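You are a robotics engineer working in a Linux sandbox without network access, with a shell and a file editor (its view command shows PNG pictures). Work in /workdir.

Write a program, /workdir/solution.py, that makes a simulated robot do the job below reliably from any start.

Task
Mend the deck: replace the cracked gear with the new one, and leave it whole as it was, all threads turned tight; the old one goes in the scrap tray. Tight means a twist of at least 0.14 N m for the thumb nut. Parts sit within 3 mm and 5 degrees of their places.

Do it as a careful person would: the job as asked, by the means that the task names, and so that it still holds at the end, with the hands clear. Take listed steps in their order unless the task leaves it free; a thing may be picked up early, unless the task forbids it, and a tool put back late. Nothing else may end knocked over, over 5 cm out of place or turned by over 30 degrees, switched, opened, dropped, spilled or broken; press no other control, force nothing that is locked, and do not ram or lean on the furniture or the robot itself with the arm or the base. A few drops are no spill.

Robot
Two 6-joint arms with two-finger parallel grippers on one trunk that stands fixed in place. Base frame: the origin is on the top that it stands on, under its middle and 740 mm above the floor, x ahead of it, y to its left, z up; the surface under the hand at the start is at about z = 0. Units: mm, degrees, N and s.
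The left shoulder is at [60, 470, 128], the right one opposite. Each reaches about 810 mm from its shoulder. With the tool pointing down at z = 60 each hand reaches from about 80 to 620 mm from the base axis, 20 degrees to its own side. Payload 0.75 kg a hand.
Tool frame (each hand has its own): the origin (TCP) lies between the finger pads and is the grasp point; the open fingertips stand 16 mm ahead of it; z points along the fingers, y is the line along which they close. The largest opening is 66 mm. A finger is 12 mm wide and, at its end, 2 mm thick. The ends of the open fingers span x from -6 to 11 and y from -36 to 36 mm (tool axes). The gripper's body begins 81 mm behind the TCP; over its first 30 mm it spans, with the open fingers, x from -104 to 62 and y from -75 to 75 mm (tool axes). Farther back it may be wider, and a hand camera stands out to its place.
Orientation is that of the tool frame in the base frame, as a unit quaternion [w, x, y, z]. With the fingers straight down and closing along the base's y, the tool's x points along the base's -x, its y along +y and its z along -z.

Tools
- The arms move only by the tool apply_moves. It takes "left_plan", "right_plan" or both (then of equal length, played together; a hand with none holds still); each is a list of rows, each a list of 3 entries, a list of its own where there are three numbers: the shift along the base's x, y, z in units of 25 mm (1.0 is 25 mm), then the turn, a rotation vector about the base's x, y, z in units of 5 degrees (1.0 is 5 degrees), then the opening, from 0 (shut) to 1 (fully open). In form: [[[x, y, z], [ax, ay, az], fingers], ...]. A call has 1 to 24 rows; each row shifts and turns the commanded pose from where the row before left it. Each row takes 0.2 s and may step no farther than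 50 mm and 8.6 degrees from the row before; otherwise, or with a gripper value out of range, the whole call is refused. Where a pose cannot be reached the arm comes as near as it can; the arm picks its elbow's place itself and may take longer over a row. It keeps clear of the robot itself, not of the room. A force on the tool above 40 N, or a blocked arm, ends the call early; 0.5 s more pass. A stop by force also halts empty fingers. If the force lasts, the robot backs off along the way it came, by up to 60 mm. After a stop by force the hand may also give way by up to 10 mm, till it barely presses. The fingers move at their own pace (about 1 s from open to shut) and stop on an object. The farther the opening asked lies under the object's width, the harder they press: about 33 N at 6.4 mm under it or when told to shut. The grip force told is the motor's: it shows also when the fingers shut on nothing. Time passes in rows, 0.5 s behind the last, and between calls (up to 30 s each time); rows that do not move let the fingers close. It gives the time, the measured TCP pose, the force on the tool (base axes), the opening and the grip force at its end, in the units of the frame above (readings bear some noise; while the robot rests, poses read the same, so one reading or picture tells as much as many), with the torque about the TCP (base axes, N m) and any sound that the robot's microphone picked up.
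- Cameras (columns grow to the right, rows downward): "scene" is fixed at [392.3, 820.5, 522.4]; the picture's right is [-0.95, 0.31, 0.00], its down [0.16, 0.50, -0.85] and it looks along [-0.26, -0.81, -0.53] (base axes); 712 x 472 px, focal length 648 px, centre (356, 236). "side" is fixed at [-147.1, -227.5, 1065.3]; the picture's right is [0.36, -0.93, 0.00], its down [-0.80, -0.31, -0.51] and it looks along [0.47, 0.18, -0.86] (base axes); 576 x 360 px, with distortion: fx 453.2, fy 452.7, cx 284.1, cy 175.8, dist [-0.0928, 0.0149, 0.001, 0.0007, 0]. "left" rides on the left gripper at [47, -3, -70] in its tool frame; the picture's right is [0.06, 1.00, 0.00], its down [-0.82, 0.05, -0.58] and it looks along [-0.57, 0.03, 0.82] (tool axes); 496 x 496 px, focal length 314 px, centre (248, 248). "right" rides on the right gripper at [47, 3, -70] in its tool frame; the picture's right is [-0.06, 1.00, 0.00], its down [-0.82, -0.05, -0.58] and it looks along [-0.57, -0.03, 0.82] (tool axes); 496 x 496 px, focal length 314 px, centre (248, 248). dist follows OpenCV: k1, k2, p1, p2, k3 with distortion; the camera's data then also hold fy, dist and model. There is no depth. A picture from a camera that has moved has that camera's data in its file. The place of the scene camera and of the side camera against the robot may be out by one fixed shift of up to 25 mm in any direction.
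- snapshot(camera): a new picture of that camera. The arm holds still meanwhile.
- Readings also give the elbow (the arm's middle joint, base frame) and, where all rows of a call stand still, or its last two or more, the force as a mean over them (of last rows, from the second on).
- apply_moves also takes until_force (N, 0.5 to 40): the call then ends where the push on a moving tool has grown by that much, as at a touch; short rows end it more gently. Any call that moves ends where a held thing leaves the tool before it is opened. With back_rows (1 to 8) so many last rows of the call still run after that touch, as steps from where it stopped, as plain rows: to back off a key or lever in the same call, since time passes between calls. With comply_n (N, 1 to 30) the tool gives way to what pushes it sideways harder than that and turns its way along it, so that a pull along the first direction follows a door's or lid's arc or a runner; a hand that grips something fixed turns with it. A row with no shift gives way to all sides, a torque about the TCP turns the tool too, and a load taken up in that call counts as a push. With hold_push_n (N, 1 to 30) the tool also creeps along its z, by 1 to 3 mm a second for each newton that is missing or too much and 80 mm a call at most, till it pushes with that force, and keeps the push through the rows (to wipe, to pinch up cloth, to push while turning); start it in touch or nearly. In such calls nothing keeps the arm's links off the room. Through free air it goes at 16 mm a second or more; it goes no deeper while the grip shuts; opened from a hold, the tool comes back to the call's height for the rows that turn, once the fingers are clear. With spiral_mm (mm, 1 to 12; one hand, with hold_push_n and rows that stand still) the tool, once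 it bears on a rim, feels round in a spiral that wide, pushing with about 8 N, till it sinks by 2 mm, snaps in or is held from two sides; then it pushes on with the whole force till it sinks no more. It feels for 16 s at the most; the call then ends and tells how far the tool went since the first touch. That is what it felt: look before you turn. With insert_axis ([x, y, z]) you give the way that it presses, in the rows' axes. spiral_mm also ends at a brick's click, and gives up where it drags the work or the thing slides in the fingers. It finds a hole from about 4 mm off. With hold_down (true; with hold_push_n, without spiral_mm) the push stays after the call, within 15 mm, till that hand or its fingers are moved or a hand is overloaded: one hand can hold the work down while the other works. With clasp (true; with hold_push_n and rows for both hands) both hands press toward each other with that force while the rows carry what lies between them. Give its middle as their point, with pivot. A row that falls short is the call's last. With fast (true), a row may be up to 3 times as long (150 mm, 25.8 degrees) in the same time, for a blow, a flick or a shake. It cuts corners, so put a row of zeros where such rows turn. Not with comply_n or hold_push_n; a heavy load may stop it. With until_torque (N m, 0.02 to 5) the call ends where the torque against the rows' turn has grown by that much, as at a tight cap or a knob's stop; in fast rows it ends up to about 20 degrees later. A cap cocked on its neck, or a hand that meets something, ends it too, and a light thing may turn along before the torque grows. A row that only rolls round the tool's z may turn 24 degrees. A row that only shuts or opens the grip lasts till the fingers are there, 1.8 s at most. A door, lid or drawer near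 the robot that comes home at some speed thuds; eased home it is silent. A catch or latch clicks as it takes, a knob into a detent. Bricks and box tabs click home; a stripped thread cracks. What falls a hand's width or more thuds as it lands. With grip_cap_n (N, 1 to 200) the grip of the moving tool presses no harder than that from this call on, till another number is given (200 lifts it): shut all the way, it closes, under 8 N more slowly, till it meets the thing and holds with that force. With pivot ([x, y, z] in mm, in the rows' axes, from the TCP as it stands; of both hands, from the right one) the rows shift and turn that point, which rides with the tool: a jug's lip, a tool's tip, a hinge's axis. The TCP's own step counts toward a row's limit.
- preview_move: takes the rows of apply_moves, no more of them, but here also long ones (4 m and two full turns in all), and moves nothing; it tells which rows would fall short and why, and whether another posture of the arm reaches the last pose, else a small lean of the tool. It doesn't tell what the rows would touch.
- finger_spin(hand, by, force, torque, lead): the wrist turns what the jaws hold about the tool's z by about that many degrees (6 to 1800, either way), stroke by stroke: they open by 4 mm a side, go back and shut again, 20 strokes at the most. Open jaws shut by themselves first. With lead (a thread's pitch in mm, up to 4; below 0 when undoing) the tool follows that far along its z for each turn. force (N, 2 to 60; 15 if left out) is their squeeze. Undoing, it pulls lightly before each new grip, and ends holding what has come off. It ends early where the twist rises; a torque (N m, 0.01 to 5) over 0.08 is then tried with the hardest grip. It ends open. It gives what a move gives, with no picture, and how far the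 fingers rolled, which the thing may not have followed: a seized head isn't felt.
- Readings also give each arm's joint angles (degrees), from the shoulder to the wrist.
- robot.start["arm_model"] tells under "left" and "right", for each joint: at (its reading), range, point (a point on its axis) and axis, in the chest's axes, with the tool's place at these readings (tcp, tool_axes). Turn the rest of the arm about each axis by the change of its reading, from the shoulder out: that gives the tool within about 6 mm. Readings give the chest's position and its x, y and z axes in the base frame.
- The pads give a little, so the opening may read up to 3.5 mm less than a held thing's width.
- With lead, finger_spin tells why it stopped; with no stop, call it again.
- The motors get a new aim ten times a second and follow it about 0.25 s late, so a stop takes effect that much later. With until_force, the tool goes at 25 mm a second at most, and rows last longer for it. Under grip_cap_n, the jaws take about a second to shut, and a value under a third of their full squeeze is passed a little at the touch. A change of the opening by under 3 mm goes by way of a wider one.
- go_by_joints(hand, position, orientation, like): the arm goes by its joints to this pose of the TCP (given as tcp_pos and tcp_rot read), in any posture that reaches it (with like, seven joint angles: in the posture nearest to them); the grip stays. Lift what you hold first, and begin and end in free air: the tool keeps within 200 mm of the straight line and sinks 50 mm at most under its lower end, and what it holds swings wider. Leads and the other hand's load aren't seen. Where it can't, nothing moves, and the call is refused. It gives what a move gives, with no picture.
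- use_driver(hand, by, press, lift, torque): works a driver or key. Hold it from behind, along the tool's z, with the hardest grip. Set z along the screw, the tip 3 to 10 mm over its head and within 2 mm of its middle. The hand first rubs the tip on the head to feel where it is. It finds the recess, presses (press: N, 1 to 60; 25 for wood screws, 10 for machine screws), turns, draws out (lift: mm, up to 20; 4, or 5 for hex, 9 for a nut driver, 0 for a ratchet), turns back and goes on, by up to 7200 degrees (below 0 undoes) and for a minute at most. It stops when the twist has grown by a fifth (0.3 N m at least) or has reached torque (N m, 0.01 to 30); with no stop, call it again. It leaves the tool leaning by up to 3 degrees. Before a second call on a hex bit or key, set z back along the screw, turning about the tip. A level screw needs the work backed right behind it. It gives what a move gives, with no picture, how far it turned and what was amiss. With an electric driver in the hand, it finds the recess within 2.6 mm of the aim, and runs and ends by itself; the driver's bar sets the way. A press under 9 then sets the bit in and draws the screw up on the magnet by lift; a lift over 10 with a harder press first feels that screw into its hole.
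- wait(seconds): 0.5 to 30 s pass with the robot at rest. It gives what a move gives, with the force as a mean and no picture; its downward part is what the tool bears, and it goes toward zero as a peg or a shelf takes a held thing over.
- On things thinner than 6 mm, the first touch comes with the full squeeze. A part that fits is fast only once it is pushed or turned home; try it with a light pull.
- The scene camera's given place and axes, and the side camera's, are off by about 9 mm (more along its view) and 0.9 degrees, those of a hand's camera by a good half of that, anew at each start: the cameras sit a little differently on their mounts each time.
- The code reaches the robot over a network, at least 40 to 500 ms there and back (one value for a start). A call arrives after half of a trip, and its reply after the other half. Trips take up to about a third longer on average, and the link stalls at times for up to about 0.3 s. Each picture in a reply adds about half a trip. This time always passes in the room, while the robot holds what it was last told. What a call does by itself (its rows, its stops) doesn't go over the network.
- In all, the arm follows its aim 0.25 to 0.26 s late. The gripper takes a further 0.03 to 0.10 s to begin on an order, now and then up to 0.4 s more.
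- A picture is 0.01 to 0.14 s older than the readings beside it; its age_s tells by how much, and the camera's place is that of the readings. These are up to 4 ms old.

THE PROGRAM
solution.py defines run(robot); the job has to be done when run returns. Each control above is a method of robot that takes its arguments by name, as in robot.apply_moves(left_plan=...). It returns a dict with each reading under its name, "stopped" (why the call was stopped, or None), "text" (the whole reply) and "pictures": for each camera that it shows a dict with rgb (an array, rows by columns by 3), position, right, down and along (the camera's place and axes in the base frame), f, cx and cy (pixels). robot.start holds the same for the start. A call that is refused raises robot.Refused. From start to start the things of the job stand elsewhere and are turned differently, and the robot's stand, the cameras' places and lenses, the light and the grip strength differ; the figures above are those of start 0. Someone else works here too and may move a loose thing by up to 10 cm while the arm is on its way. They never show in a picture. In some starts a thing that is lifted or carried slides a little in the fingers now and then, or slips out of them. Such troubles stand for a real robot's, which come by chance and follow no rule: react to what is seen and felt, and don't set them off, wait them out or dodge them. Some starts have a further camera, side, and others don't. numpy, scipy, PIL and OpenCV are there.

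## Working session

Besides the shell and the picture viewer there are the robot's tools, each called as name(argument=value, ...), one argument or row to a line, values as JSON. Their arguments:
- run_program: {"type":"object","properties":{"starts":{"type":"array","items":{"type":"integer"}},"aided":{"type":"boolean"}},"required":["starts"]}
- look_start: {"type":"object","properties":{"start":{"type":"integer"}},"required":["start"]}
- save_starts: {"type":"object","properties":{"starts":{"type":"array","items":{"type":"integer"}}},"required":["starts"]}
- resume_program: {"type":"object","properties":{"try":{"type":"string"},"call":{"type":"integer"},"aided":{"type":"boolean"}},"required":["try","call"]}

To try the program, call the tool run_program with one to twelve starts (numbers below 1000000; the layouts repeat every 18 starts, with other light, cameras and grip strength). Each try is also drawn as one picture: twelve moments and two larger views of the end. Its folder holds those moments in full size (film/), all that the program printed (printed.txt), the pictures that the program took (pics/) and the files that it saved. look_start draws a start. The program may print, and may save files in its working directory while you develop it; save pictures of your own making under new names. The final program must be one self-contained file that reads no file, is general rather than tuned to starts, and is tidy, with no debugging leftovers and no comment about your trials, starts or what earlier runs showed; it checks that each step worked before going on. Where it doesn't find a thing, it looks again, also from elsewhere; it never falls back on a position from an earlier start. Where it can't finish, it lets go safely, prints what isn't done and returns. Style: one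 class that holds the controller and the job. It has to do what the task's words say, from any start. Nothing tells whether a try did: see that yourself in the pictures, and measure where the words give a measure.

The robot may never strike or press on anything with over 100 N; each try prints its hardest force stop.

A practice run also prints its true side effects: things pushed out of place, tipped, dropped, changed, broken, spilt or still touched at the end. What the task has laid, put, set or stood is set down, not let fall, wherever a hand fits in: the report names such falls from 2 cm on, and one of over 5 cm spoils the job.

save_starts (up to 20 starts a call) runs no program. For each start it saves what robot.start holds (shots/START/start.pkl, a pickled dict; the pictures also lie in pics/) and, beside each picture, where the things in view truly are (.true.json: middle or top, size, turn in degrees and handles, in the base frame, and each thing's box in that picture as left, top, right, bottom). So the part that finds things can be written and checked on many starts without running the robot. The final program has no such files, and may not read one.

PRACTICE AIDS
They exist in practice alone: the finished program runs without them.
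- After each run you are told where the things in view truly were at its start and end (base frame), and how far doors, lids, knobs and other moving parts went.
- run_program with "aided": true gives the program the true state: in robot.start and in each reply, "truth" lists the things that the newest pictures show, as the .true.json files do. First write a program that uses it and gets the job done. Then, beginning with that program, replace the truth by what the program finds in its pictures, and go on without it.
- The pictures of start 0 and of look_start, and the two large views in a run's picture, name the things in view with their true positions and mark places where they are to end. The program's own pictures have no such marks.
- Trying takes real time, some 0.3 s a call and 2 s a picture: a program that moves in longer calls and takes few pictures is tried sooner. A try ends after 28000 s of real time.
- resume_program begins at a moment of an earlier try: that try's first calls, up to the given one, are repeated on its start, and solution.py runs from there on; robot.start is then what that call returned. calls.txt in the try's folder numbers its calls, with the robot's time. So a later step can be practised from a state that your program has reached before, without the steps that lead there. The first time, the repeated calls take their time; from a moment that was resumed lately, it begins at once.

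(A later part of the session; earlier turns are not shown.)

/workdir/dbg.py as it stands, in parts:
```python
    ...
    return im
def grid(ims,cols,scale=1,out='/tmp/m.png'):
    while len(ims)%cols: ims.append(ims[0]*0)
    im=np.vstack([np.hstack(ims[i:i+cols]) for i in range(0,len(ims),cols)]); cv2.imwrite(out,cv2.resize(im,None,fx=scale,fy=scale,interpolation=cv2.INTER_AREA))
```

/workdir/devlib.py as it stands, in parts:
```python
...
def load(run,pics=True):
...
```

```bash
cd /workdir; grep -v " step \| fit_deck " runs/022_start18/trace.txt | cut -c1-220 | head -90
```

```text
   1 t2 follow [4] -> None to [210. 470. 320.   0.] miss [-0.76  1.65  0.36  0.22  0.   -0.02] F[0.5, 0.8, -1.9] Tz0.04 w65.9
   3 t4 follow [6] -> None to [158.99 371.01 320.   -45.  ] miss [ 1.14 -1.77  1.34 -0.7  -0.39 -0.04] F[-0.1, 1.5, -1.7] Tz0.01 w65.9
   5 t6 follow [6] -> None to [ 71.33 340.49 320.   -85.  ] miss [-1.57  0.69  0.4  -0.35  0.21 -0.04] F[0.7, 0.6, -0.7] Tz0.01 w65.9
   7 t8 follow [5] -> None to [117.3  145.01 320.   -80.  ] miss [0.33 3.97 2.8  0.   0.19 0.18] F[-0.2, 2.3, -2.3] Tz-0.01 w65.9
   9 t10 follow [5] -> None to [293.16  96.86 320.   -58.  ] miss [-0.34  1.43  4.25 -0.06  0.2   0.09] F[-1.9, 4.2, -3.1] Tz0.03 w65.9
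  11 t12 follow [4] -> None to [320.46 251.45 320.   -40.  ] miss [-1.43 -0.15 -4.57 -0.28 -0.16 -0.1 ] F[2.2, -2.2, 2.5] Tz-0.01 w65.9
  12 t12 seek_deck view -> q0.89 n368 
  12 t12 seek_deck view -> q0.85 n376 
  12 t12 seek_deck view -> None 
  12 t12 seek_deck view -> None 
  12 t12 seek_deck view -> None 
  12 t12 calibrate [1] [ 52.86  -8.23 -74.46 -27.96 -26.55  83.16] -> 0.16 
  13 t22 follow [7] -> None to [ 87.62 321.25 170.   -79.48] miss [-2.04 -2.8  -2.68  0.36  0.52 -0.31] F[0.6, -1.4, 2.3] Tz-0.01 w65.9
  14 t22 calibrate [2] [ 52.86  -8.23 -74.46 -27.96 -26.55  83.16] -> 0.82 
  15 t25 follow [8] -> None to [ 73.1  310.   130.   -17.57] miss [ 0.21  0.65 -0.33 -0.6   0.41  0.83] F[0.6, 0.4, 1.5] Tz-0.02 w65.9
  16 t25 calibrate [3] [ 52.86  -8.23 -74.46 -27.96 -26.55  83.16] -> 0.96 
  17 t29 follow [16] -> None to [ 118.87  315.3   130.   -136.68] miss [ 0.79 -0.31  2.49 -0.11 -0.4  -0.76] F[0.7, 2.1, -0.7] Tz0.04 w65.9
  18 t29 calibrate [4] [ 52.86  -8.23 -74.46 -27.96 -26.55  83.16] -> 0.98 
  19 t32 follow [8] -> None to [ 94.98 323.4  135.   -76.58] miss [-0.61  1.14 -2.46  0.68  0.61 -0.22] F[1.1, -1.3, 1.9] Tz-0.03 w65.9
  20 t32 calibrate [5] [ 52.86  -8.23 -74.46 -27.96 -26.55  83.16] -> 0.94 
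  21 t34 follow [4] -> None to [ 94.79 323.39 135.   -76.65] miss [ 0.01  0.12  2.13 -0.5   0.08  0.7 ] F[-1.0, 1.9, -1.5] Tz-0.03 w65.9
  22 t34 calibrate [6] [ 52.86  -8.23 -74.46 -27.96 -26.55  83.16] -> 1.04 
  22 t34 seek_part view new gear -> q1.00 n37 
  22 t34 seek_part view new gear -> q1.00 n52 
  22 t34 seek_part view new gear -> None 
  22 t34 seek_part view new gear -> None 
  22 t34 seek_part view new gear -> None 
  22 t34 seek_part view new gear -> q1.00 n52 
  22 t34 seek_part view scrap tray -> None 
  22 t34 seek_part view scrap tray -> None 
  22 t34 seek_part view scrap tray -> q1.00 n39 
  22 t34 seek_part view scrap tray -> q1.00 n54 
  22 t34 seek_part view scrap tray -> None 
  22 t34 seek_part view scrap tray -> None 
== checkpoint s01 call 23 t 38
  24 t39 follow [3] -> None to [ 99.88 299.05 112.   -85.82] miss [-1.22  0.24 -2.14 -0.03  0.32 -0.68] F[0.7, -1.9, 0.9] Tz0.0 w28.1
  26 t41 follow [2] -> None to [ 99.97 299.27  78.34 -85.7 ] miss [-0.15 -0.61  1.67 -0.67 -0.05  0.39] F[0.8, 0.2, 1.0] Tz-0.01 w28.1
  28 t42 follow [1] -> None to [100.53 299.45  70.26 -85.64] miss [-0.53  0.21  1.77 -0.78  0.27  0.27] F[0.5, -0.8, 1.6] Tz0.04 w28.1
  30 t46 settle [100.53 299.45  68.26 -85.64] 0.70 -> None n2 miss [-0.04  0.52  0.6  -0.23  0.06  0.39]
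  31 t47 set_fingers 0 -> None [100.75 298.98  67.52]F[1.1, -2.9, 5.8] Tz-0.03 w17.2 g33.0
   !! stopped in row 7 (left hand): the force on the tool passed its limit at 40 N (the readings are from after the stop); the commanded pose is now the measured one ['stopped in row 7 (left hand): the force on the tool 
== checkpoint t01 call 34 t 51
  35 t52 set_fingers 27.20 -> None [101.09 296.59  66.73]F[-0.1, 0.1, 0.7] Tz-0.03 w27.3 g0.0
  36 t53 follow [3] -> None to [101.09 296.59  81.73 -85.67] miss [ 0.43 -0.87  0.19  0.25 -0.04  0.24] F[-0.7, 0.0, -2.3] Tz-0.03 w27.3
  37 t55 follow [4] -> None to [100.56 299.4  170.   -76.63] miss [-0.99  0.87 -0.79  0.52  0.45 -0.05] F[0.0, -0.3, -2.0] Tz0.0 w27.3
  38 t55 find_deck -> None 
   truth [('tape deck', [109.0, 299.0, 34.0], -86.0, 0), ('gear', [361.0, 340.0, 8.0], 158.0, 0), ('gear bridge', [95.0, 298.0, 55.0], -86.0, 0), ('thumb nut', [92.0, 350.0, 65.0], -86.0, 0), ('thumb nut', [99.0, 246.0, 
  39 t57 follow [2] -> None to [100.19 297.66 112.   -85.64] miss [ 0.63  1.67 -0.25 -0.57 -0.03 -0.25] F[0.8, -0.7, 1.9] Tz-0.02 w28.1
  41 t59 follow [2] -> None to [100.42 297.86  78.23 -85.53] miss [-0.39 -1.64  1.13 -1.    0.29  0.23] F[-0.6, -1.1, 1.5] Tz-0.01 w28.1
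  43 t60 follow [1] -> None to [100.97 297.82  70.15 -85.54] miss [-0.57  0.74  1.28 -0.67  0.38  0.21] F[0.4, -0.6, 2.0] Tz-0.02 w28.1
  45 t63 settle [100.97 297.82  68.15 -85.54] 0.70 -> None n2 miss [-0.16  0.13 -0.53 -0.03  0.02 -0.02]
  46 t64 set_fingers 0 -> None [100.87 298.02  67.89]F[0.8, 0.4, 3.8] Tz0.01 w17.2 g32.7
   !! stopped in row 7 (left hand): the force on the tool passed its limit at 44 N (the readings are from after the stop); the commanded pose is now the measured one ['stopped in row 7 (left hand): the force on the tool 
== checkpoint t02 call 49 t 69
  50 t70 set_fingers 27.20 -> None [101.23 296.08  66.4 ]F[0.0, 0.0, -1.1] Tz0.0 w27.3 g0.1
  51 t71 follow [3] -> None to [101.23 296.08  81.4  -85.32] miss [ 0.51 -0.43 -0.34  0.26 -0.07  0.22] F[0.1, 0.0, -1.4] Tz-0.01 w27.3
  52 t73 follow [4] -> None to [101.11 297.88 170.   -76.57] miss [-0.25 -1.36 -2.02  0.46  0.31  0.23] F[0.2, 0.3, -2.2] Tz0.01 w27.3
  53 t73 find_deck -> None 
   truth [('tape deck', [109.0, 298.0, 34.0], -86.0, 0), ('gear', [361.0, 340.0, 8.0], 158.0, 0), ('gear bridge', [96.0, 297.0, 55.0], -86.0, 0), ('thumb nut', [92.0, 349.0, 65.0], -86.0, 0), ('thumb nut', [99.0, 245.0, 
  54 t74 follow [2] -> None to [100.12 296.89 112.   -85.54] miss [-0.48  0.5  -2.18  0.06  0.15 -0.31] F[1.6, 0.3, 1.6] Tz-0.02 w28.1
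  56 t76 follow [2] -> None to [100.79 297.02  78.37 -85.5 ] miss [ 1.08 -0.85 -0.03 -0.22  0.5   0.39] F[1.1, -0.7, 1.7] Tz-0.02 w28.1
  58 t77 follow [2] -> None to [101.01 297.33  70.33 -85.49] miss [-0.21  0.46  1.68 -0.42  0.17  0.56] F[0.0, 0.4, 1.5] Tz0.02 w28.1
  58 t77 settle [101.01 297.33  68.33 -85.49] 0.70 -> None n0 miss [-0.21  0.46 -0.32 -0.42  0.17  0.56]
  59 t78 set_fingers 0 -> None [101.02 297.64  67.79]F[-0.2, -3.3, 3.6] Tz-0.05 w17.2 g32.8
  64 t88 set_fingers 28.30 -> None [107.11 261.51  66.14]F[0.6, -1.7, 0.2] Tz-0.03 w28.1 g0.1
  65 t90 follow [3] -> None to [107.11 261.51 112.   -86.04] miss [ 0.21  0.83 -0.13  0.37  0.13 -0.5 ] F[-0.3, -0.3, -2.6] Tz0.04 w28.1
== checkpoint s02 call 67 t 91
  68 t95 follow [14] -> None to [100.   314.41 112.   166.92] miss [ 0.63  0.92 -1.47  1.   -0.02  0.23] F[0.8, -1.6, 0.8] Tz0.03 w28.1
  70 t97 follow [3] -> None to [100.7  314.58  84.45 167.18] miss [-0.17 -0.37  0.57 -0.23  0.19 -0.14] F[-1.1, 0.0, 1.0] Tz0.03 w28.1
  72 t99 settle [100.89 314.65  80.59 167.26] 1.20 1.80 4 -> None n1 miss [-0.09 -0.01 -0.65  0.04  0.26  0.53]
  74 t105 stroke thumb nut 235.00 [-0.06 -0.   -0.46  0.03  0.18  0.37] -> 0.04 [100.66 316.35  77.58]F[-0.8, 1.2, -0.7] Tz0.01 w28.9
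  77 t109 settle [101.05 314.84  80.84 167.33] 1.20 1.80 4 -> None n2 miss [-0.34  0.55 -0.34 -0.17  0.14 -0.01]
  79 t116 stroke thumb nut 235.00 [-0.24  0.39 -0.24 -0.12  0.1  -0.01] -> 0.03 [100.01 317.63  78.18]F[-0.8, -0.7, -0.4] Tz0.02 w28.9
  82 t119 settle [100.87 314.89  80.93 167.27] 1.20 1.80 4 -> None n2 miss [ 0.18  0.45 -0.58  0.07 -0.02  0.11]
  84 t126 stroke thumb nut 235.00 [ 0.12  0.31 -0.4   0.05 -0.01  0.08] -> 0.02 [ 99.99 318.36  77.95]F[0.2, 0.6, -0.6] Tz0.01 w28.9
  87 t129 settle [100.64 314.77  81.29 167.18] 1.20 1.80 4 -> None n2 miss [-0.01  0.36  0.03  0.18 -0.04  0.14]
  89 t136 stroke thumb nut 235.00 [-0.01  0.25  0.02  0.13 -0.03  0.1 ] -> 0.03 [100.04 316.32  79.44]F[0.6, 0.7, -0.1] Tz-0.01 w28.9
  91 t142 stroke thumb nut 235.00 [ 0.42 -1.08  1.29  0.17  0.02 -0.52] -> 0.06 [100.16 315.3   80.52]F[0.1, 0.5, 0.6] Tz-0.01 w28.9
  93 t149 stroke thumb nut 235.00 [ 0.34 -0.37  0.54 -0.2  -0.02 -0.25] -> 0.01 [100.2  314.93  80.58]F[0.5, 1.0, -0.6] Tz-0.03 w28.9
  95 t156 stroke thumb nut 235.00 [ 0.31 -0.11  0.49 -0.13 -0.05  0.12] -> 0.03 [101.13 314.88  80.74]F[-0.3, 0.9, -0.2] Tz-0.02 w28.9
  96 t156 settle [100.75 316.29  82.27 167.36] 1.20 1.80 4 -> None n0 miss [-0.52  0.58  1.34 -0.28 -0.19  0.33]
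  98 t163 stroke thumb nut 235.00 [-0.37  0.41  0.94 -0.19 -0.13  0.23] -> 0.04 [100.63 315.77  81.92]F[-0.8, 0.9, -1.0] Tz-0.01 w28.9
 100 t169 stroke thumb nut 235.00 [ 0.09  0.36  0.24  0.05  0.06 -0.11] -> 0.01 [100.6  316.    81.54]F[0.5, 1.2, -1.7] Tz-0.01 w28.9
 102 t176 stroke thumb nut 235.00 [ 0.11  0.21  0.51 -0.03  0.1   0.05] -> 0.04 [100.23 316.    82.44]F[0.1, 1.1, -0.2] Tz-0.06 w28.9
 104 t183 follow [28] -> None to [100.84 316.42 112.     5.68] miss [-0.31  2.71 -4.36  0.21 -0.14  0.15] F[-0.6, 0.2, -0.7] Tz-0.03 w29.6
 106 t184 follow [2] -> None to [100.81 315.82  88.42   5.59] miss [-0.88  2.91 -0.99 -0.33 -0.25  0.06] F[-0.2, -0.2, 1.8] Tz-0.01 w29.6
 108 t186 follow [1] -> None to [101.03 315.79  84.71   5.65] miss [ 0.71  0.09  1.2  -0.33 -0.01 -0.08] F[0.5, -1.1, 1.1] Tz0.02 w29.6
 110 t189 settle [101.03 315.79  82.71   5.65] 0.70 -> None n2 miss [-0.39  0.05  0.16  0.09 -0.    0.47]
 111 t190 set_fingers 0 -> None [101.31 315.99  82.04]F[-0.7, 1.9, 5.6] Tz-0.01 w18.7 g32.5
 112 t190 see_held view -> True [ -2.02  -0.02 -16.28  -0.02   0.53  -0.  ]
```

View /workdir/runs/022_start18/film.png

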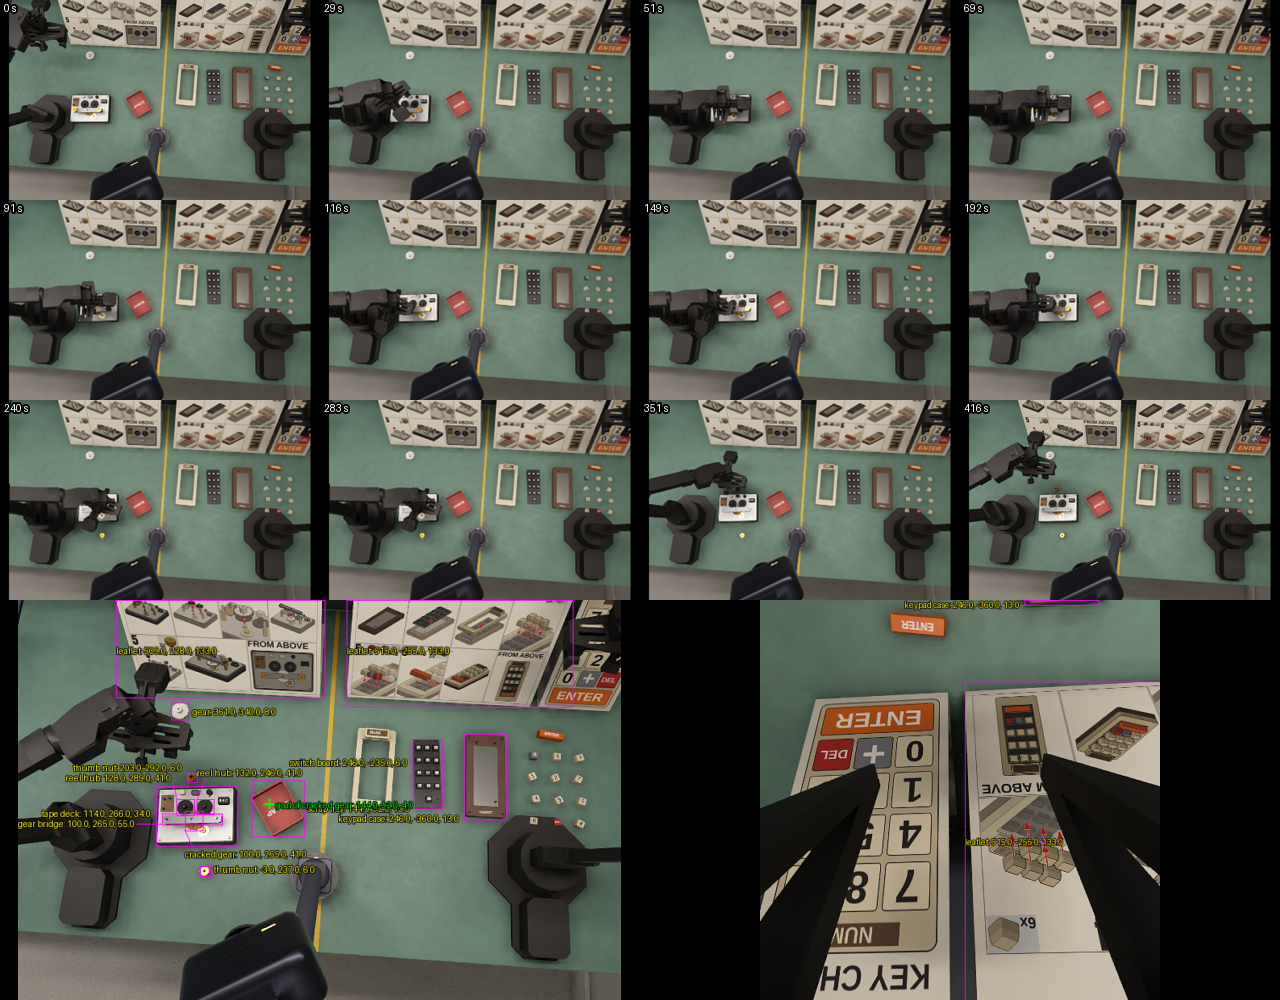

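```bash
cd /workdir && for s in 18 19 20 21 23; do echo "=== $s"; grep -n -B7 -A1 "slipped" runs/022_start$s/trace.txt | cut -c1-260 | head -14; grep -A12 "slipped" runs/022_start$s/trace.txt | grep truth | head -1 | cut -c1-500; done
```

```text
=== 18
252- 185 t329 follow [4] -> None to [110.29 213.39  93.43   6.06] miss [ 0.7  -0.04 -0.11 -0.09 -0.11  0.05] F[0.3, 0.0, -1.3] Tz0.0 w18.7
253- 185 t329 take_out thumb nut -> True 
254- 185 t329 free_place thumb nut -> [236.   264.     0.     0.     0.   -49.49] 
255- 185 t329 hand_over thumb nut [236.   264.     0.     0.     0.   -49.49] -> [236.   264.    19.   -49.49] 
256- 186 t332 step [10] -> None [233.61 262.81 111.4 ] foot 95.67 F[-1.6, 0.4, -0.3] Tz-0.04 w18.7
257- 186 t332 follow [9] -> None to [236.   264.   112.   -49.49] miss [ 2.39  1.19  0.6  -0.38 -0.31  0.14] F[-1.6, 0.4, -0.3] Tz-0.04 w18.7
258- 187 t332 see_held view -> True [ -1.32  -0.11 -17.65  -0.45   0.73  -0.  ]
259: 188 t334 step [5] RAISED the thumb nut slipped out of the fingers
260: 188 t334 follow [4] RAISED the thumb nut slipped out of the fingers
261-== checkpoint t03 call 189 t 335
   truth [('tape deck', [114.0, 266.0, 34.0], -85.0, 0), ('gear', [361.0, 340.0, 8.0], 158.0, 0), ('gear bridge', [100.0, 265.0, 55.0], -85.0, 0), ('thumb nut', [-3.0, 237.0, 6.0], -11.0, 0), ('thumb nut', [203.0, 292.0, 6.0], 44.0, 180), ('cracked gear', [100.0, 265.0, 41.0], -85.0, 0)]
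=== 19
343- 227 t370 fit_deck view -> q0.96 n153 [ 0.23  0.3  -0.08 -0.   -0.04 -0.01]
344- 227 t370 find_deck -> None 
345-   truth [('tape deck', [213.0, 114.0, 34.0], -96.0, 0), ('gear', [357.0, 209.0, 8.0], 46.0, 0), ('gear bridge', [228.0, 280.0, 5.0], -48.0, 0), ('thumb nut', [107.0, 138.0, 6.0], 12.0, 0), ('thumb nut', [113.0, 207.0, 6.0], 16.0, 0), ('cracked gear', [199
346- 227 t370 hand_over scrap tray [306.7  -95.14   0.64   0.    -0.01 159.18] -> [306.7  -95.14   0.64 -66.42] 
347- 228 t373 step [8] -> None [305.41 -96.5  113.52] foot 93.34 F[-1.6, 1.6, -0.1] Tz-0.02 w13.4
348- 228 t373 follow [7] -> None to [306.7  -95.14 112.   -66.42] miss [ 1.3   1.36 -1.52 -0.14  0.04  0.35] F[-1.6, 1.6, -0.1] Tz-0.02 w13.4
349- 229 t373 seek_part view scrap tray [306.7  -95.14   0.64   0.    -0.01 159.18] 150 -> None 
350: 230 t377 step [17] RAISED the cracked gear slipped out of the fingers
351: 230 t377 follow [16] RAISED the cracked gear slipped out of the fingers
352-== checkpoint t05 call 231 t 378
   truth [('tape deck', [213.0, 114.0, 34.0], -96.0, 0), ('gear', [357.0, 209.0, 8.0], 46.0, 0), ('gear bridge', [228.0, 280.0, 5.0], -48.0, 0), ('thumb nut', [107.0, 138.0, 6.0], 12.0, 0), ('thumb nut', [113.0, 207.0, 6.0], 16.0, 0), ('cracked gear', [224.0, 365.0, 8.0], -109.0, 0)]
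=== 20
316- 222 t395 step [5] -> None [ 64.   215.69  81.32] foot 63.07 F[-0.2, -0.7, -2.4] Tz0.01 w17.3
317- 222 t395 follow [4] -> None to [ 63.5  216.03  81.45 -35.81] miss [-0.5   0.34  0.13  0.51  0.05  0.12] F[-0.2, -0.7, -2.4] Tz0.01 w17.3
318- 223 t397 step [5] -> None [ 63.74 216.18  91.64] foot 73.38 F[0.3, -1.1, -1.4] Tz-0.04 w17.3
319- 223 t397 follow [4] -> None to [ 63.5  216.03  90.32 -35.81] miss [-0.23 -0.15 -1.32 -0.22  0.12 -0.14] F[0.3, -1.1, -1.4] Tz-0.04 w17.3
320- 223 t397 take_out bridge -> True 
321- 223 t397 free_place bridge -> [152.    16.     0.     0.     0.   -78.54] 
322- 223 t397 hand_over bridge [152.    16.     0.     0.     0.   -78.54] -> [152.    16.    18.   -78.54] 
323: 224 t399 step [8] RAISED the bridge slipped out of the fingers
324: 224 t399 follow [7] RAISED the bridge slipped out of the fingers
325-== checkpoint t03 call 225 t 400
   truth [('tape deck', [76.0, 224.0, 34.0], -36.0, 0), ('gear', [223.0, 315.0, 8.0], -5.0, 0), ('gear bridge', [59.0, 172.0, 36.0], -33.0, 171), ('thumb nut', [155.0, 110.0, 6.0], 48.0, 0), ('thumb nut', [213.0, 247.0, 6.0], 53.0, 0), ('cracked gear', [67.0, 213.0, 41.0], -36.0, 0)]
=== 21
326- 217 t411 seek_part view scrap tray [382.35 -39.71  -0.29   0.    -0.     1.5 ] 150 -> None 
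327- 218 t416 step [16] -> None [208.48 468.09 317.76] foot 294.63 F[0.6, 0.3, -1.9] Tz-0.01 w13.4
328- 218 t416 follow [15] -> None to [210. 470. 320.   0.] miss [ 1.52  1.91  2.24 -0.11  0.17  0.01] F[0.6, 0.3, -1.9] Tz-0.01 w13.4
329- 220 t418 step [7] -> None [157.65 371.62 319.75] foot 296.60 F[-0.4, 0.5, -1.5] Tz0.01 w13.4
330- 220 t418 follow [6] -> None to [158.99 371.01 320.   -45.  ] miss [ 1.34 -0.62  0.25 -0.15 -0.16  0.08] F[-0.4, 0.5, -1.5] Tz0.01 w13.4
331- 222 t421 step [7] -> None [ 71.72 340.48 320.37] foot 297.23 F[0.6, 0.6, -0.9] Tz-0.03 w13.4
332- 222 t421 follow [6] -> None to [ 71.33 340.49 320.   -85.  ] miss [-0.39  0.02 -0.37  0.14 -0.01  0.09] F[0.6, 0.6, -0.9] Tz-0.03 w13.4
333: 224 t424 step [6] RAISED the cracked gear slipped out of the fingers
334: 224 t424 follow [5] RAISED the cracked gear slipped out of the fingers
335-== checkpoint t04 call 225 t 425
   truth [('tape deck', [198.0, 75.0, 34.0], -108.0, 0), ('gear', [403.0, 110.0, 8.0], 114.0, 0), ('gear bridge', [237.0, 240.0, 5.0], -53.0, 0), ('thumb nut', [99.0, 123.0, 6.0], 11.0, 0), ('thumb nut', [123.0, 189.0, 6.0], 12.0, 0), ('cracked gear', [115.0, 170.0, 16.0], 174.0, 28)]
=== 23
262- 181 t349 seek_part view scrap tray [393.76 -11.47   1.25   0.01   0.    47.83] 150 -> None 
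263- 182 t352 step [15] -> None [208.89 465.3  318.88] foot 297.38 F[-0.1, 0.3, -2.2] Tz-0.05 w13.7
264- 182 t352 follow [14] -> None to [210. 470. 320.   0.] miss [1.11 4.7  1.12 0.16 0.44 0.12] F[-0.1, 0.3, -2.2] Tz-0.05 w13.7
265- 184 t355 step [7] -> None [159.37 373.87 320.55] foot 299.07 F[-1.0, 0.1, -1.0] Tz0.02 w13.7
266- 184 t355 follow [6] -> None to [158.99 371.01 320.   -45.  ] miss [-0.38 -2.87 -0.55 -0.07 -0.12 -0.32] F[-1.0, 0.1, -1.0] Tz0.02 w13.7
267- 186 t357 step [7] -> None [ 72.06 339.33 319.16] foot 297.68 F[0.9, 0.4, -1.4] Tz0.0 w13.7
268- 186 t357 follow [6] -> None to [ 71.33 340.49 320.   -85.  ] miss [-0.73  1.17  0.84  0.02  0.11  0.02] F[0.9, 0.4, -1.4] Tz0.0 w13.7
269: 188 t360 step [6] RAISED the cracked gear slipped out of the fingers
270: 188 t360 follow [5] RAISED the cracked gear slipped out of the fingers
271-== checkpoint t02 call 189 t 361
   truth [('tape deck', [185.0, 105.0, 34.0], -36.0, 0), ('gear', [369.0, 155.0, 8.0], -29.0, 0), ('gear bridge', [179.0, 278.0, 5.0], -57.0, 0), ('thumb nut', [243.0, 191.0, 6.0], 38.0, 0), ('thumb nut', [62.0, 155.0, 6.0], 7.0, 0), ('cracked gear', [105.0, 226.0, 8.0], 177.0, 0)]
```

```bash
cd /workdir && cat > an30.py <<'E'
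from devlib import *
import sys
for run,c in (('022_start18',188),('022_start19',230),('022_start20',224),('022_start21',224),('022_start23',188)):
    L=load(run,False)
    n,kw,r=L[c]; p=[l for l in L[:c] if 'time' in l[2] and 'left_tcp_pos' in l[2]][-1][2]
    print(run,n,len(kw['left_plan']),'t',p['time'],r['time'],p['left_tcp_pos'],r['left_tcp_pos'],r['left_gripper_width'],r['left_grasp_force'],'|',r['stopped'])
    print('   ',[l for l in r['text'].split('\n') if not l.startswith(('right','chest','left_','time','left joints','truth'))])
    print('   ',[k for k in r.keys() if not k.startswith(('left','right'))])
E
python3 an30.py | cut -c1-700
```

```text
022_start18 apply_moves 5 t 331.9 333.8 [230.4, 267.5, 109.0] [233.5, 268.6, 31.1] 0.0 25.4 | None
    ['stops so far: 2, the hardest at 44 N']
    ['stopped', 'text', 'time', 'chest position', 'chest axes', 'stops so far', 'truth', 'pictures']
022_start19 apply_moves 17 t 372.7 377.2 [299.7, -96.0, 114.3] [206.6, 464.2, 315.2] 0.0 24.9 | stopped in row 17 (left hand): the held thing left the tool; the commanded pose is now the measured one
    ['heard: thud', 'stopped in row 17 (left hand): the held thing left the tool; the commanded pose is now the measured one']
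    ['stopped', 'text', 'time', 'chest position', 'chest axes', 'heard', 'stopped in row 17 (left hand)', 'truth', 'pictures']
022_start20 apply_moves 8 t 396.9 399.0 [59.0, 211.1, 92.7] [120.7, 70.9, 112.2] 0.0 25.2 | stopped in row 7 (left hand): the held thing left the tool; the commanded pose is now the measured one
    ['stopped in row 7 (left hand): the held thing left the tool; the commanded pose is now the measured one']
    ['stopped', 'text', 'time', 'chest position', 'chest axes', 'stopped in row 7 (left hand)', 'truth', 'pictures']
022_start21 apply_moves 6 t 421.1 423.6 [80.9, 340.2, 321.7] [124.6, 147.4, 321.3] 0.0 24.5 | None
    ['heard: thud']
    ['stopped', 'text', 'time', 'chest position', 'chest axes', 'heard', 'truth', 'pictures']
022_start23 apply_moves 6 t 357.1 359.6 [79.0, 345.7, 318.4] [121.9, 149.0, 322.5] 0.0 25.8 | stopped in row 6 (left hand): the held thing left the tool; the commanded pose is now the measured one
    ['heard: thud', 'stopped in row 6 (left hand): the held thing left the tool; the commanded pose is now the measured one']
    ['stopped', 'text', 'time', 'chest position', 'chest axes', 'heard', 'stopped in row 6 (left hand)', 'truth', 'pictures']
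```

```bash
cd /workdir && ls runs/022_start20/pics | tail -40 | tr '\n' ' '; cat replay.py; grep -n "seek_part\|RAISED\|checkpoint" runs/022_start25/trace.txt | cut -c1-150 | sed -n 10,50p
```

```text
324_left.json 324_left.png 326_left.json 326_left.png 331_left.json 331_left.png 334_left.json 334_left.png 336_left.json 336_left.png 338_left.json 338_left.png 340_left.json 340_left.png 342_left.json 342_left.png 344_left.json 344_left.png 346_left.json 346_left.png 348_left.json 348_left.png 354_left.json 354_left.png 356_left.json 356_left.png 358_left.json 358_left.png 360_left.json 360_left.png 362_left.json 362_left.png 364_left.json 364_left.png 366_left.json 366_left.png 368_left.json 368_left.png 370_left.json 370_left.png """replays a logged run: robot whose calls return the logged replies in order"""
from devlib import *
class Replay:
    def __init__(s,run):
        s.log=load(run); s.start=s.log[0][2]; s.i=0
    def __getattr__(s,n):
        def g(**kw):
            s.i+=1
            while s.log[s.i][0]=='note': s.i+=1
            assert s.log[s.i][0]==n,(s.i,n,s.log[s.i][0]); return s.log[s.i][2]
        return g
def views(run,src,side='left'):
    """a controller and all hand views in a run, with log index"""
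    R=Replay(run); j=src.DeckRepair(R); j.use(side); out=[]
    for i,(n,kw,r) in enumerate(R.log):
        if n=='snapshot' and kw['camera']==side:
            R.i=i-1; v=j.look(); v.i=i; out.append(v)
        elif side+'_tcp_pos' in r: j.reading=r; j.q=j.read_joints()
    return R,j,out
50:  23 t37 seek_part view scrap tray -> None 
51:  23 t37 seek_part view scrap tray -> None 
52:  23 t37 seek_part view scrap tray -> q1.00 n54 
53:== checkpoint s01 call 24 t 40
54:== checkpoint s02 call 25 t 41
113:== checkpoint s03 call 76 t 151
170:== checkpoint s04 call 126 t 261
204:== checkpoint s05 call 145 t 285
232: 161 t307 seek_part view scrap tray [278.02 248.96  -0.11   0.01   0.    78.71] 150 -> None 
245: 173 t320 seek_part view scrap tray -> q1.00 n39 
246: 173 t320 seek_part view scrap tray -> None 
247: 173 t320 seek_part view scrap tray -> q1.00 n39 
248: 173 t320 seek_part view scrap tray -> None 
249: 173 t320 seek_part view scrap tray -> None 
250: 173 t320 seek_part view scrap tray -> q1.00 n56 
254: 175 t324 seek_part view scrap tray [277.28 249.63  -0.02   0.02  -0.01  78.58] 150 -> None 
267: 187 t337 seek_part view scrap tray -> q1.00 n39 
268: 187 t337 seek_part view scrap tray -> None 
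269: 187 t337 seek_part view scrap tray -> q1.00 n39 
270: 187 t337 seek_part view scrap tray -> None 
271: 187 t337 seek_part view scrap tray -> None 
272: 187 t337 seek_part view scrap tray -> q1.00 n57 
276: 189 t340 seek_part view scrap tray [277.17 249.98   0.31   0.02  -0.01  78.54] 150 -> None 
289: 201 t353 seek_part view scrap tray -> q1.00 n39 
290: 201 t353 seek_part view scrap tray -> None 
291: 201 t353 seek_part view scrap tray -> q1.00 n39 
292: 201 t353 seek_part view scrap tray -> None 
293: 201 t353 seek_part view scrap tray -> None 
294: 201 t353 seek_part view scrap tray -> q0.96 n53 
298: 203 t357 seek_part view scrap tray [279.13 248.53  -0.01   0.02  -0.    78.73] 150 -> None 
311: 215 t370 seek_part view scrap tray -> q1.00 n39 
312: 215 t370 seek_part view scrap tray -> None 
313: 215 t370 seek_part view scrap tray -> q1.00 n39 
314: 215 t370 seek_part view scrap tray -> None 
315: 215 t370 seek_part view scrap tray -> None 
316: 215 t370 seek_part view scrap tray -> q0.98 n55 
317:== checkpoint t01 call 216 t 372
328: 221 t378 seek_part view scrap tray [279.17 248.03  -0.43   0.02  -0.    78.67] 150 -> None 
341: 233 t392 seek_part view scrap tray -> q1.00 n39 
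342: 233 t392 seek_part view scrap tray -> None 
343: 233 t392 seek_part view scrap tray -> q1.00 n39 
```

```bash
cd /workdir && python3 - <<'E'
from devlib import *
import cv2
ims=[]
for run,cs in (('022_start20',(228,230,232)),('022_start18',(194,196,198)),('022_start25',(161,175)),('022_start22',(-3,))):
    L=load(run)
    for c in cs:
        if c<0: c=[i for i,l in enumerate(L) if l[0]=='snapshot'][c]
        while L[c][0]!='snapshot': c+=1
        im=L[c][2]['pictures']['left']['rgb'][...,::-1].copy(); cv2.putText(im,f'{run[4:]} {c}',(5,15),0,.5,(0,255,255),1); ims.append(im)
cv2.imwrite('/tmp/m.png',np.vstack([np.hstack(ims[i:i+3]) for i in (0,3,6)]))
E
```

```text
(no output)
```

View /tmp/m.png

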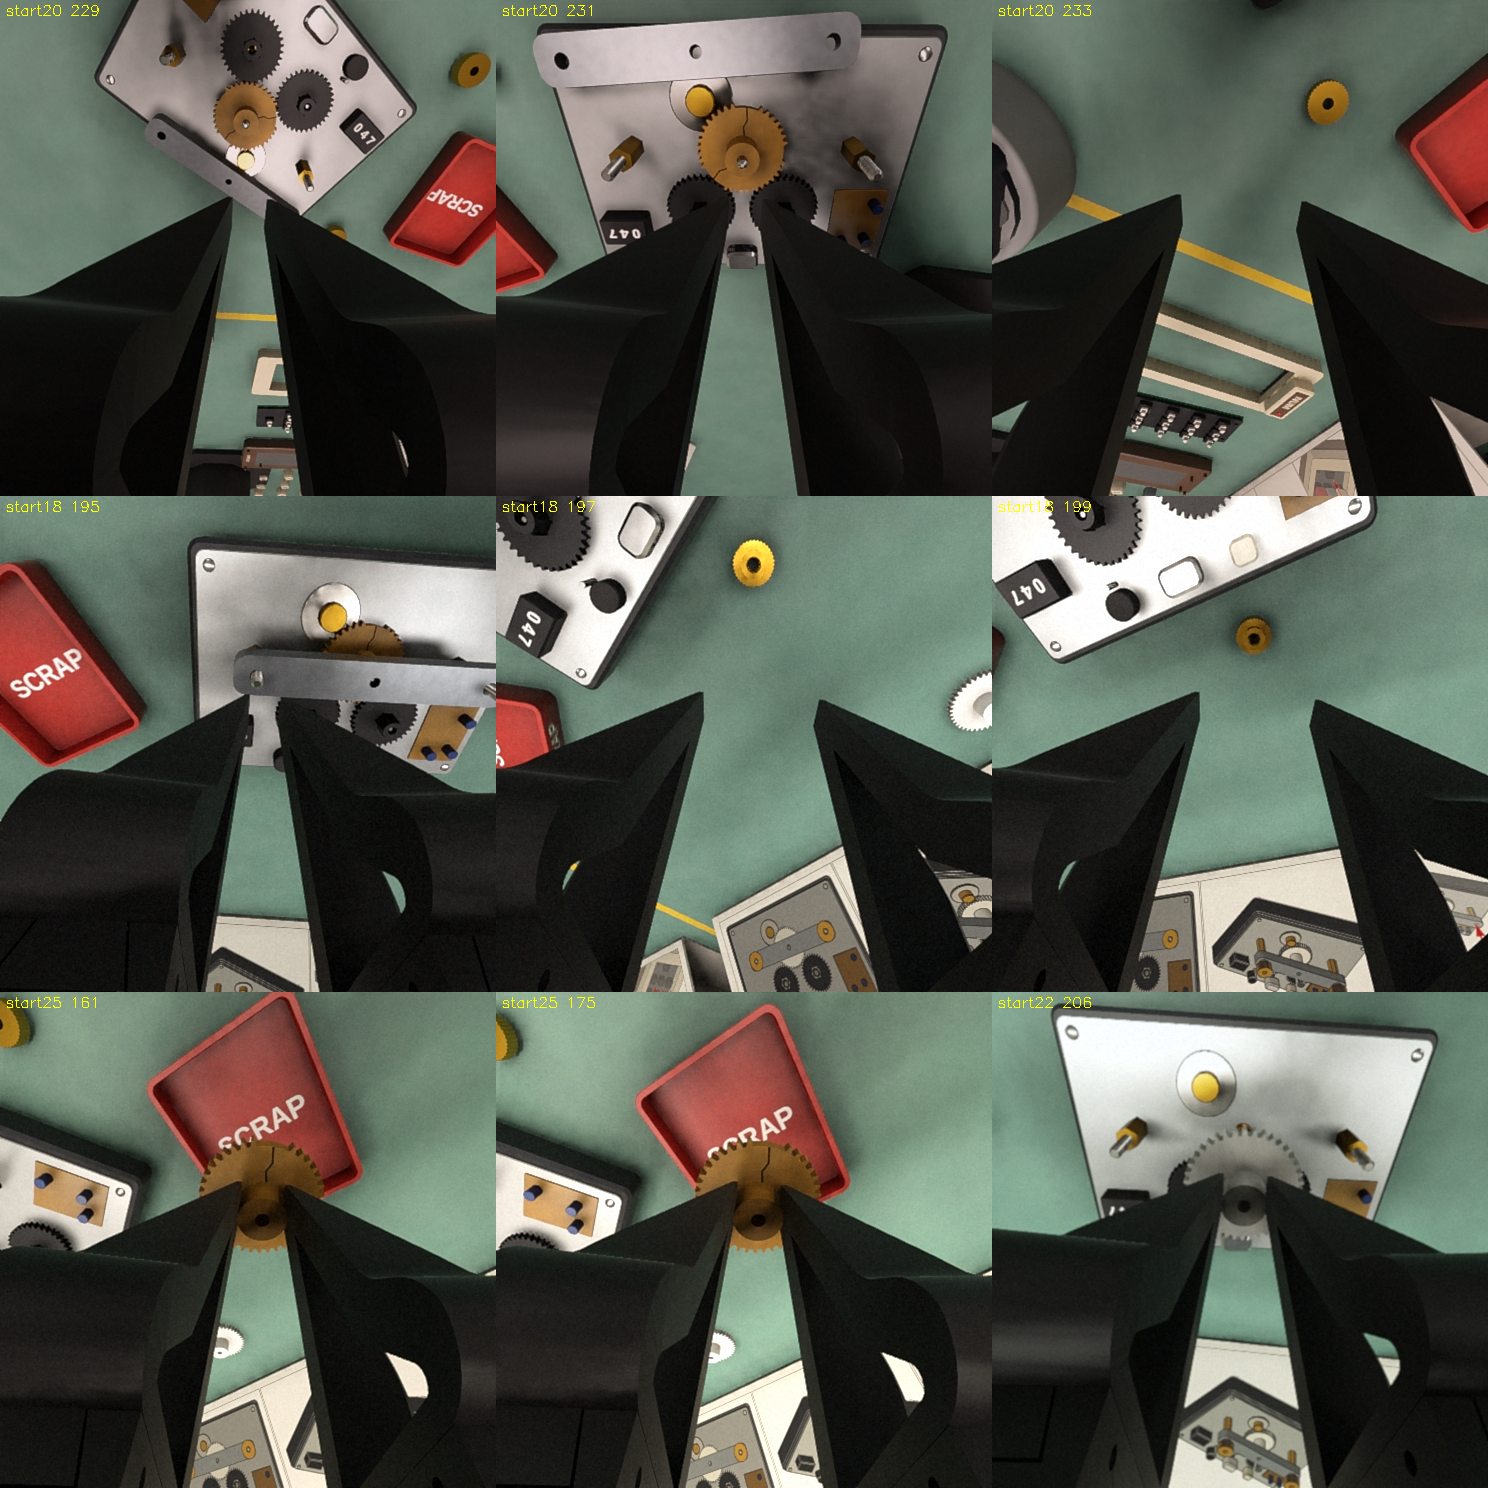

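```bash
cd /workdir && python3 - <<'E'
from devlib import *
import cv2
def pic(run,c):
    L=load(run)
    while L[c][0]!='snapshot': c+=1
    return L[c][2]['pictures']['left']['rgb'][...,::-1].copy()
a=pic('022_start20',231)[0:110,20:380]; b=pic('022_start18',195)[130:240,136:496]
n1=pic('022_start18',197)[30:110,215:305]; n2=pic('022_start18',199)[100:180,215:305]; n3=pic('022_start20',233)[65:145,290:380]
L=load('022_start18'); idx=[i for i,l in enumerate(L) if l[0]=='snapshot' and 199<i<206]; print(idx)
n4=L[idx[0]][2]['pictures']['left']['rgb'][...,::-1][130:210,215:305]
im=np.vstack([a,b,np.hstack([n1,n2,n4,n3])])
cv2.imwrite('/tmp/m.png',cv2.resize(im,None,fx=4,fy=4,interpolation=cv2.INTER_CUBIC))
E
```

```text
[202]
```

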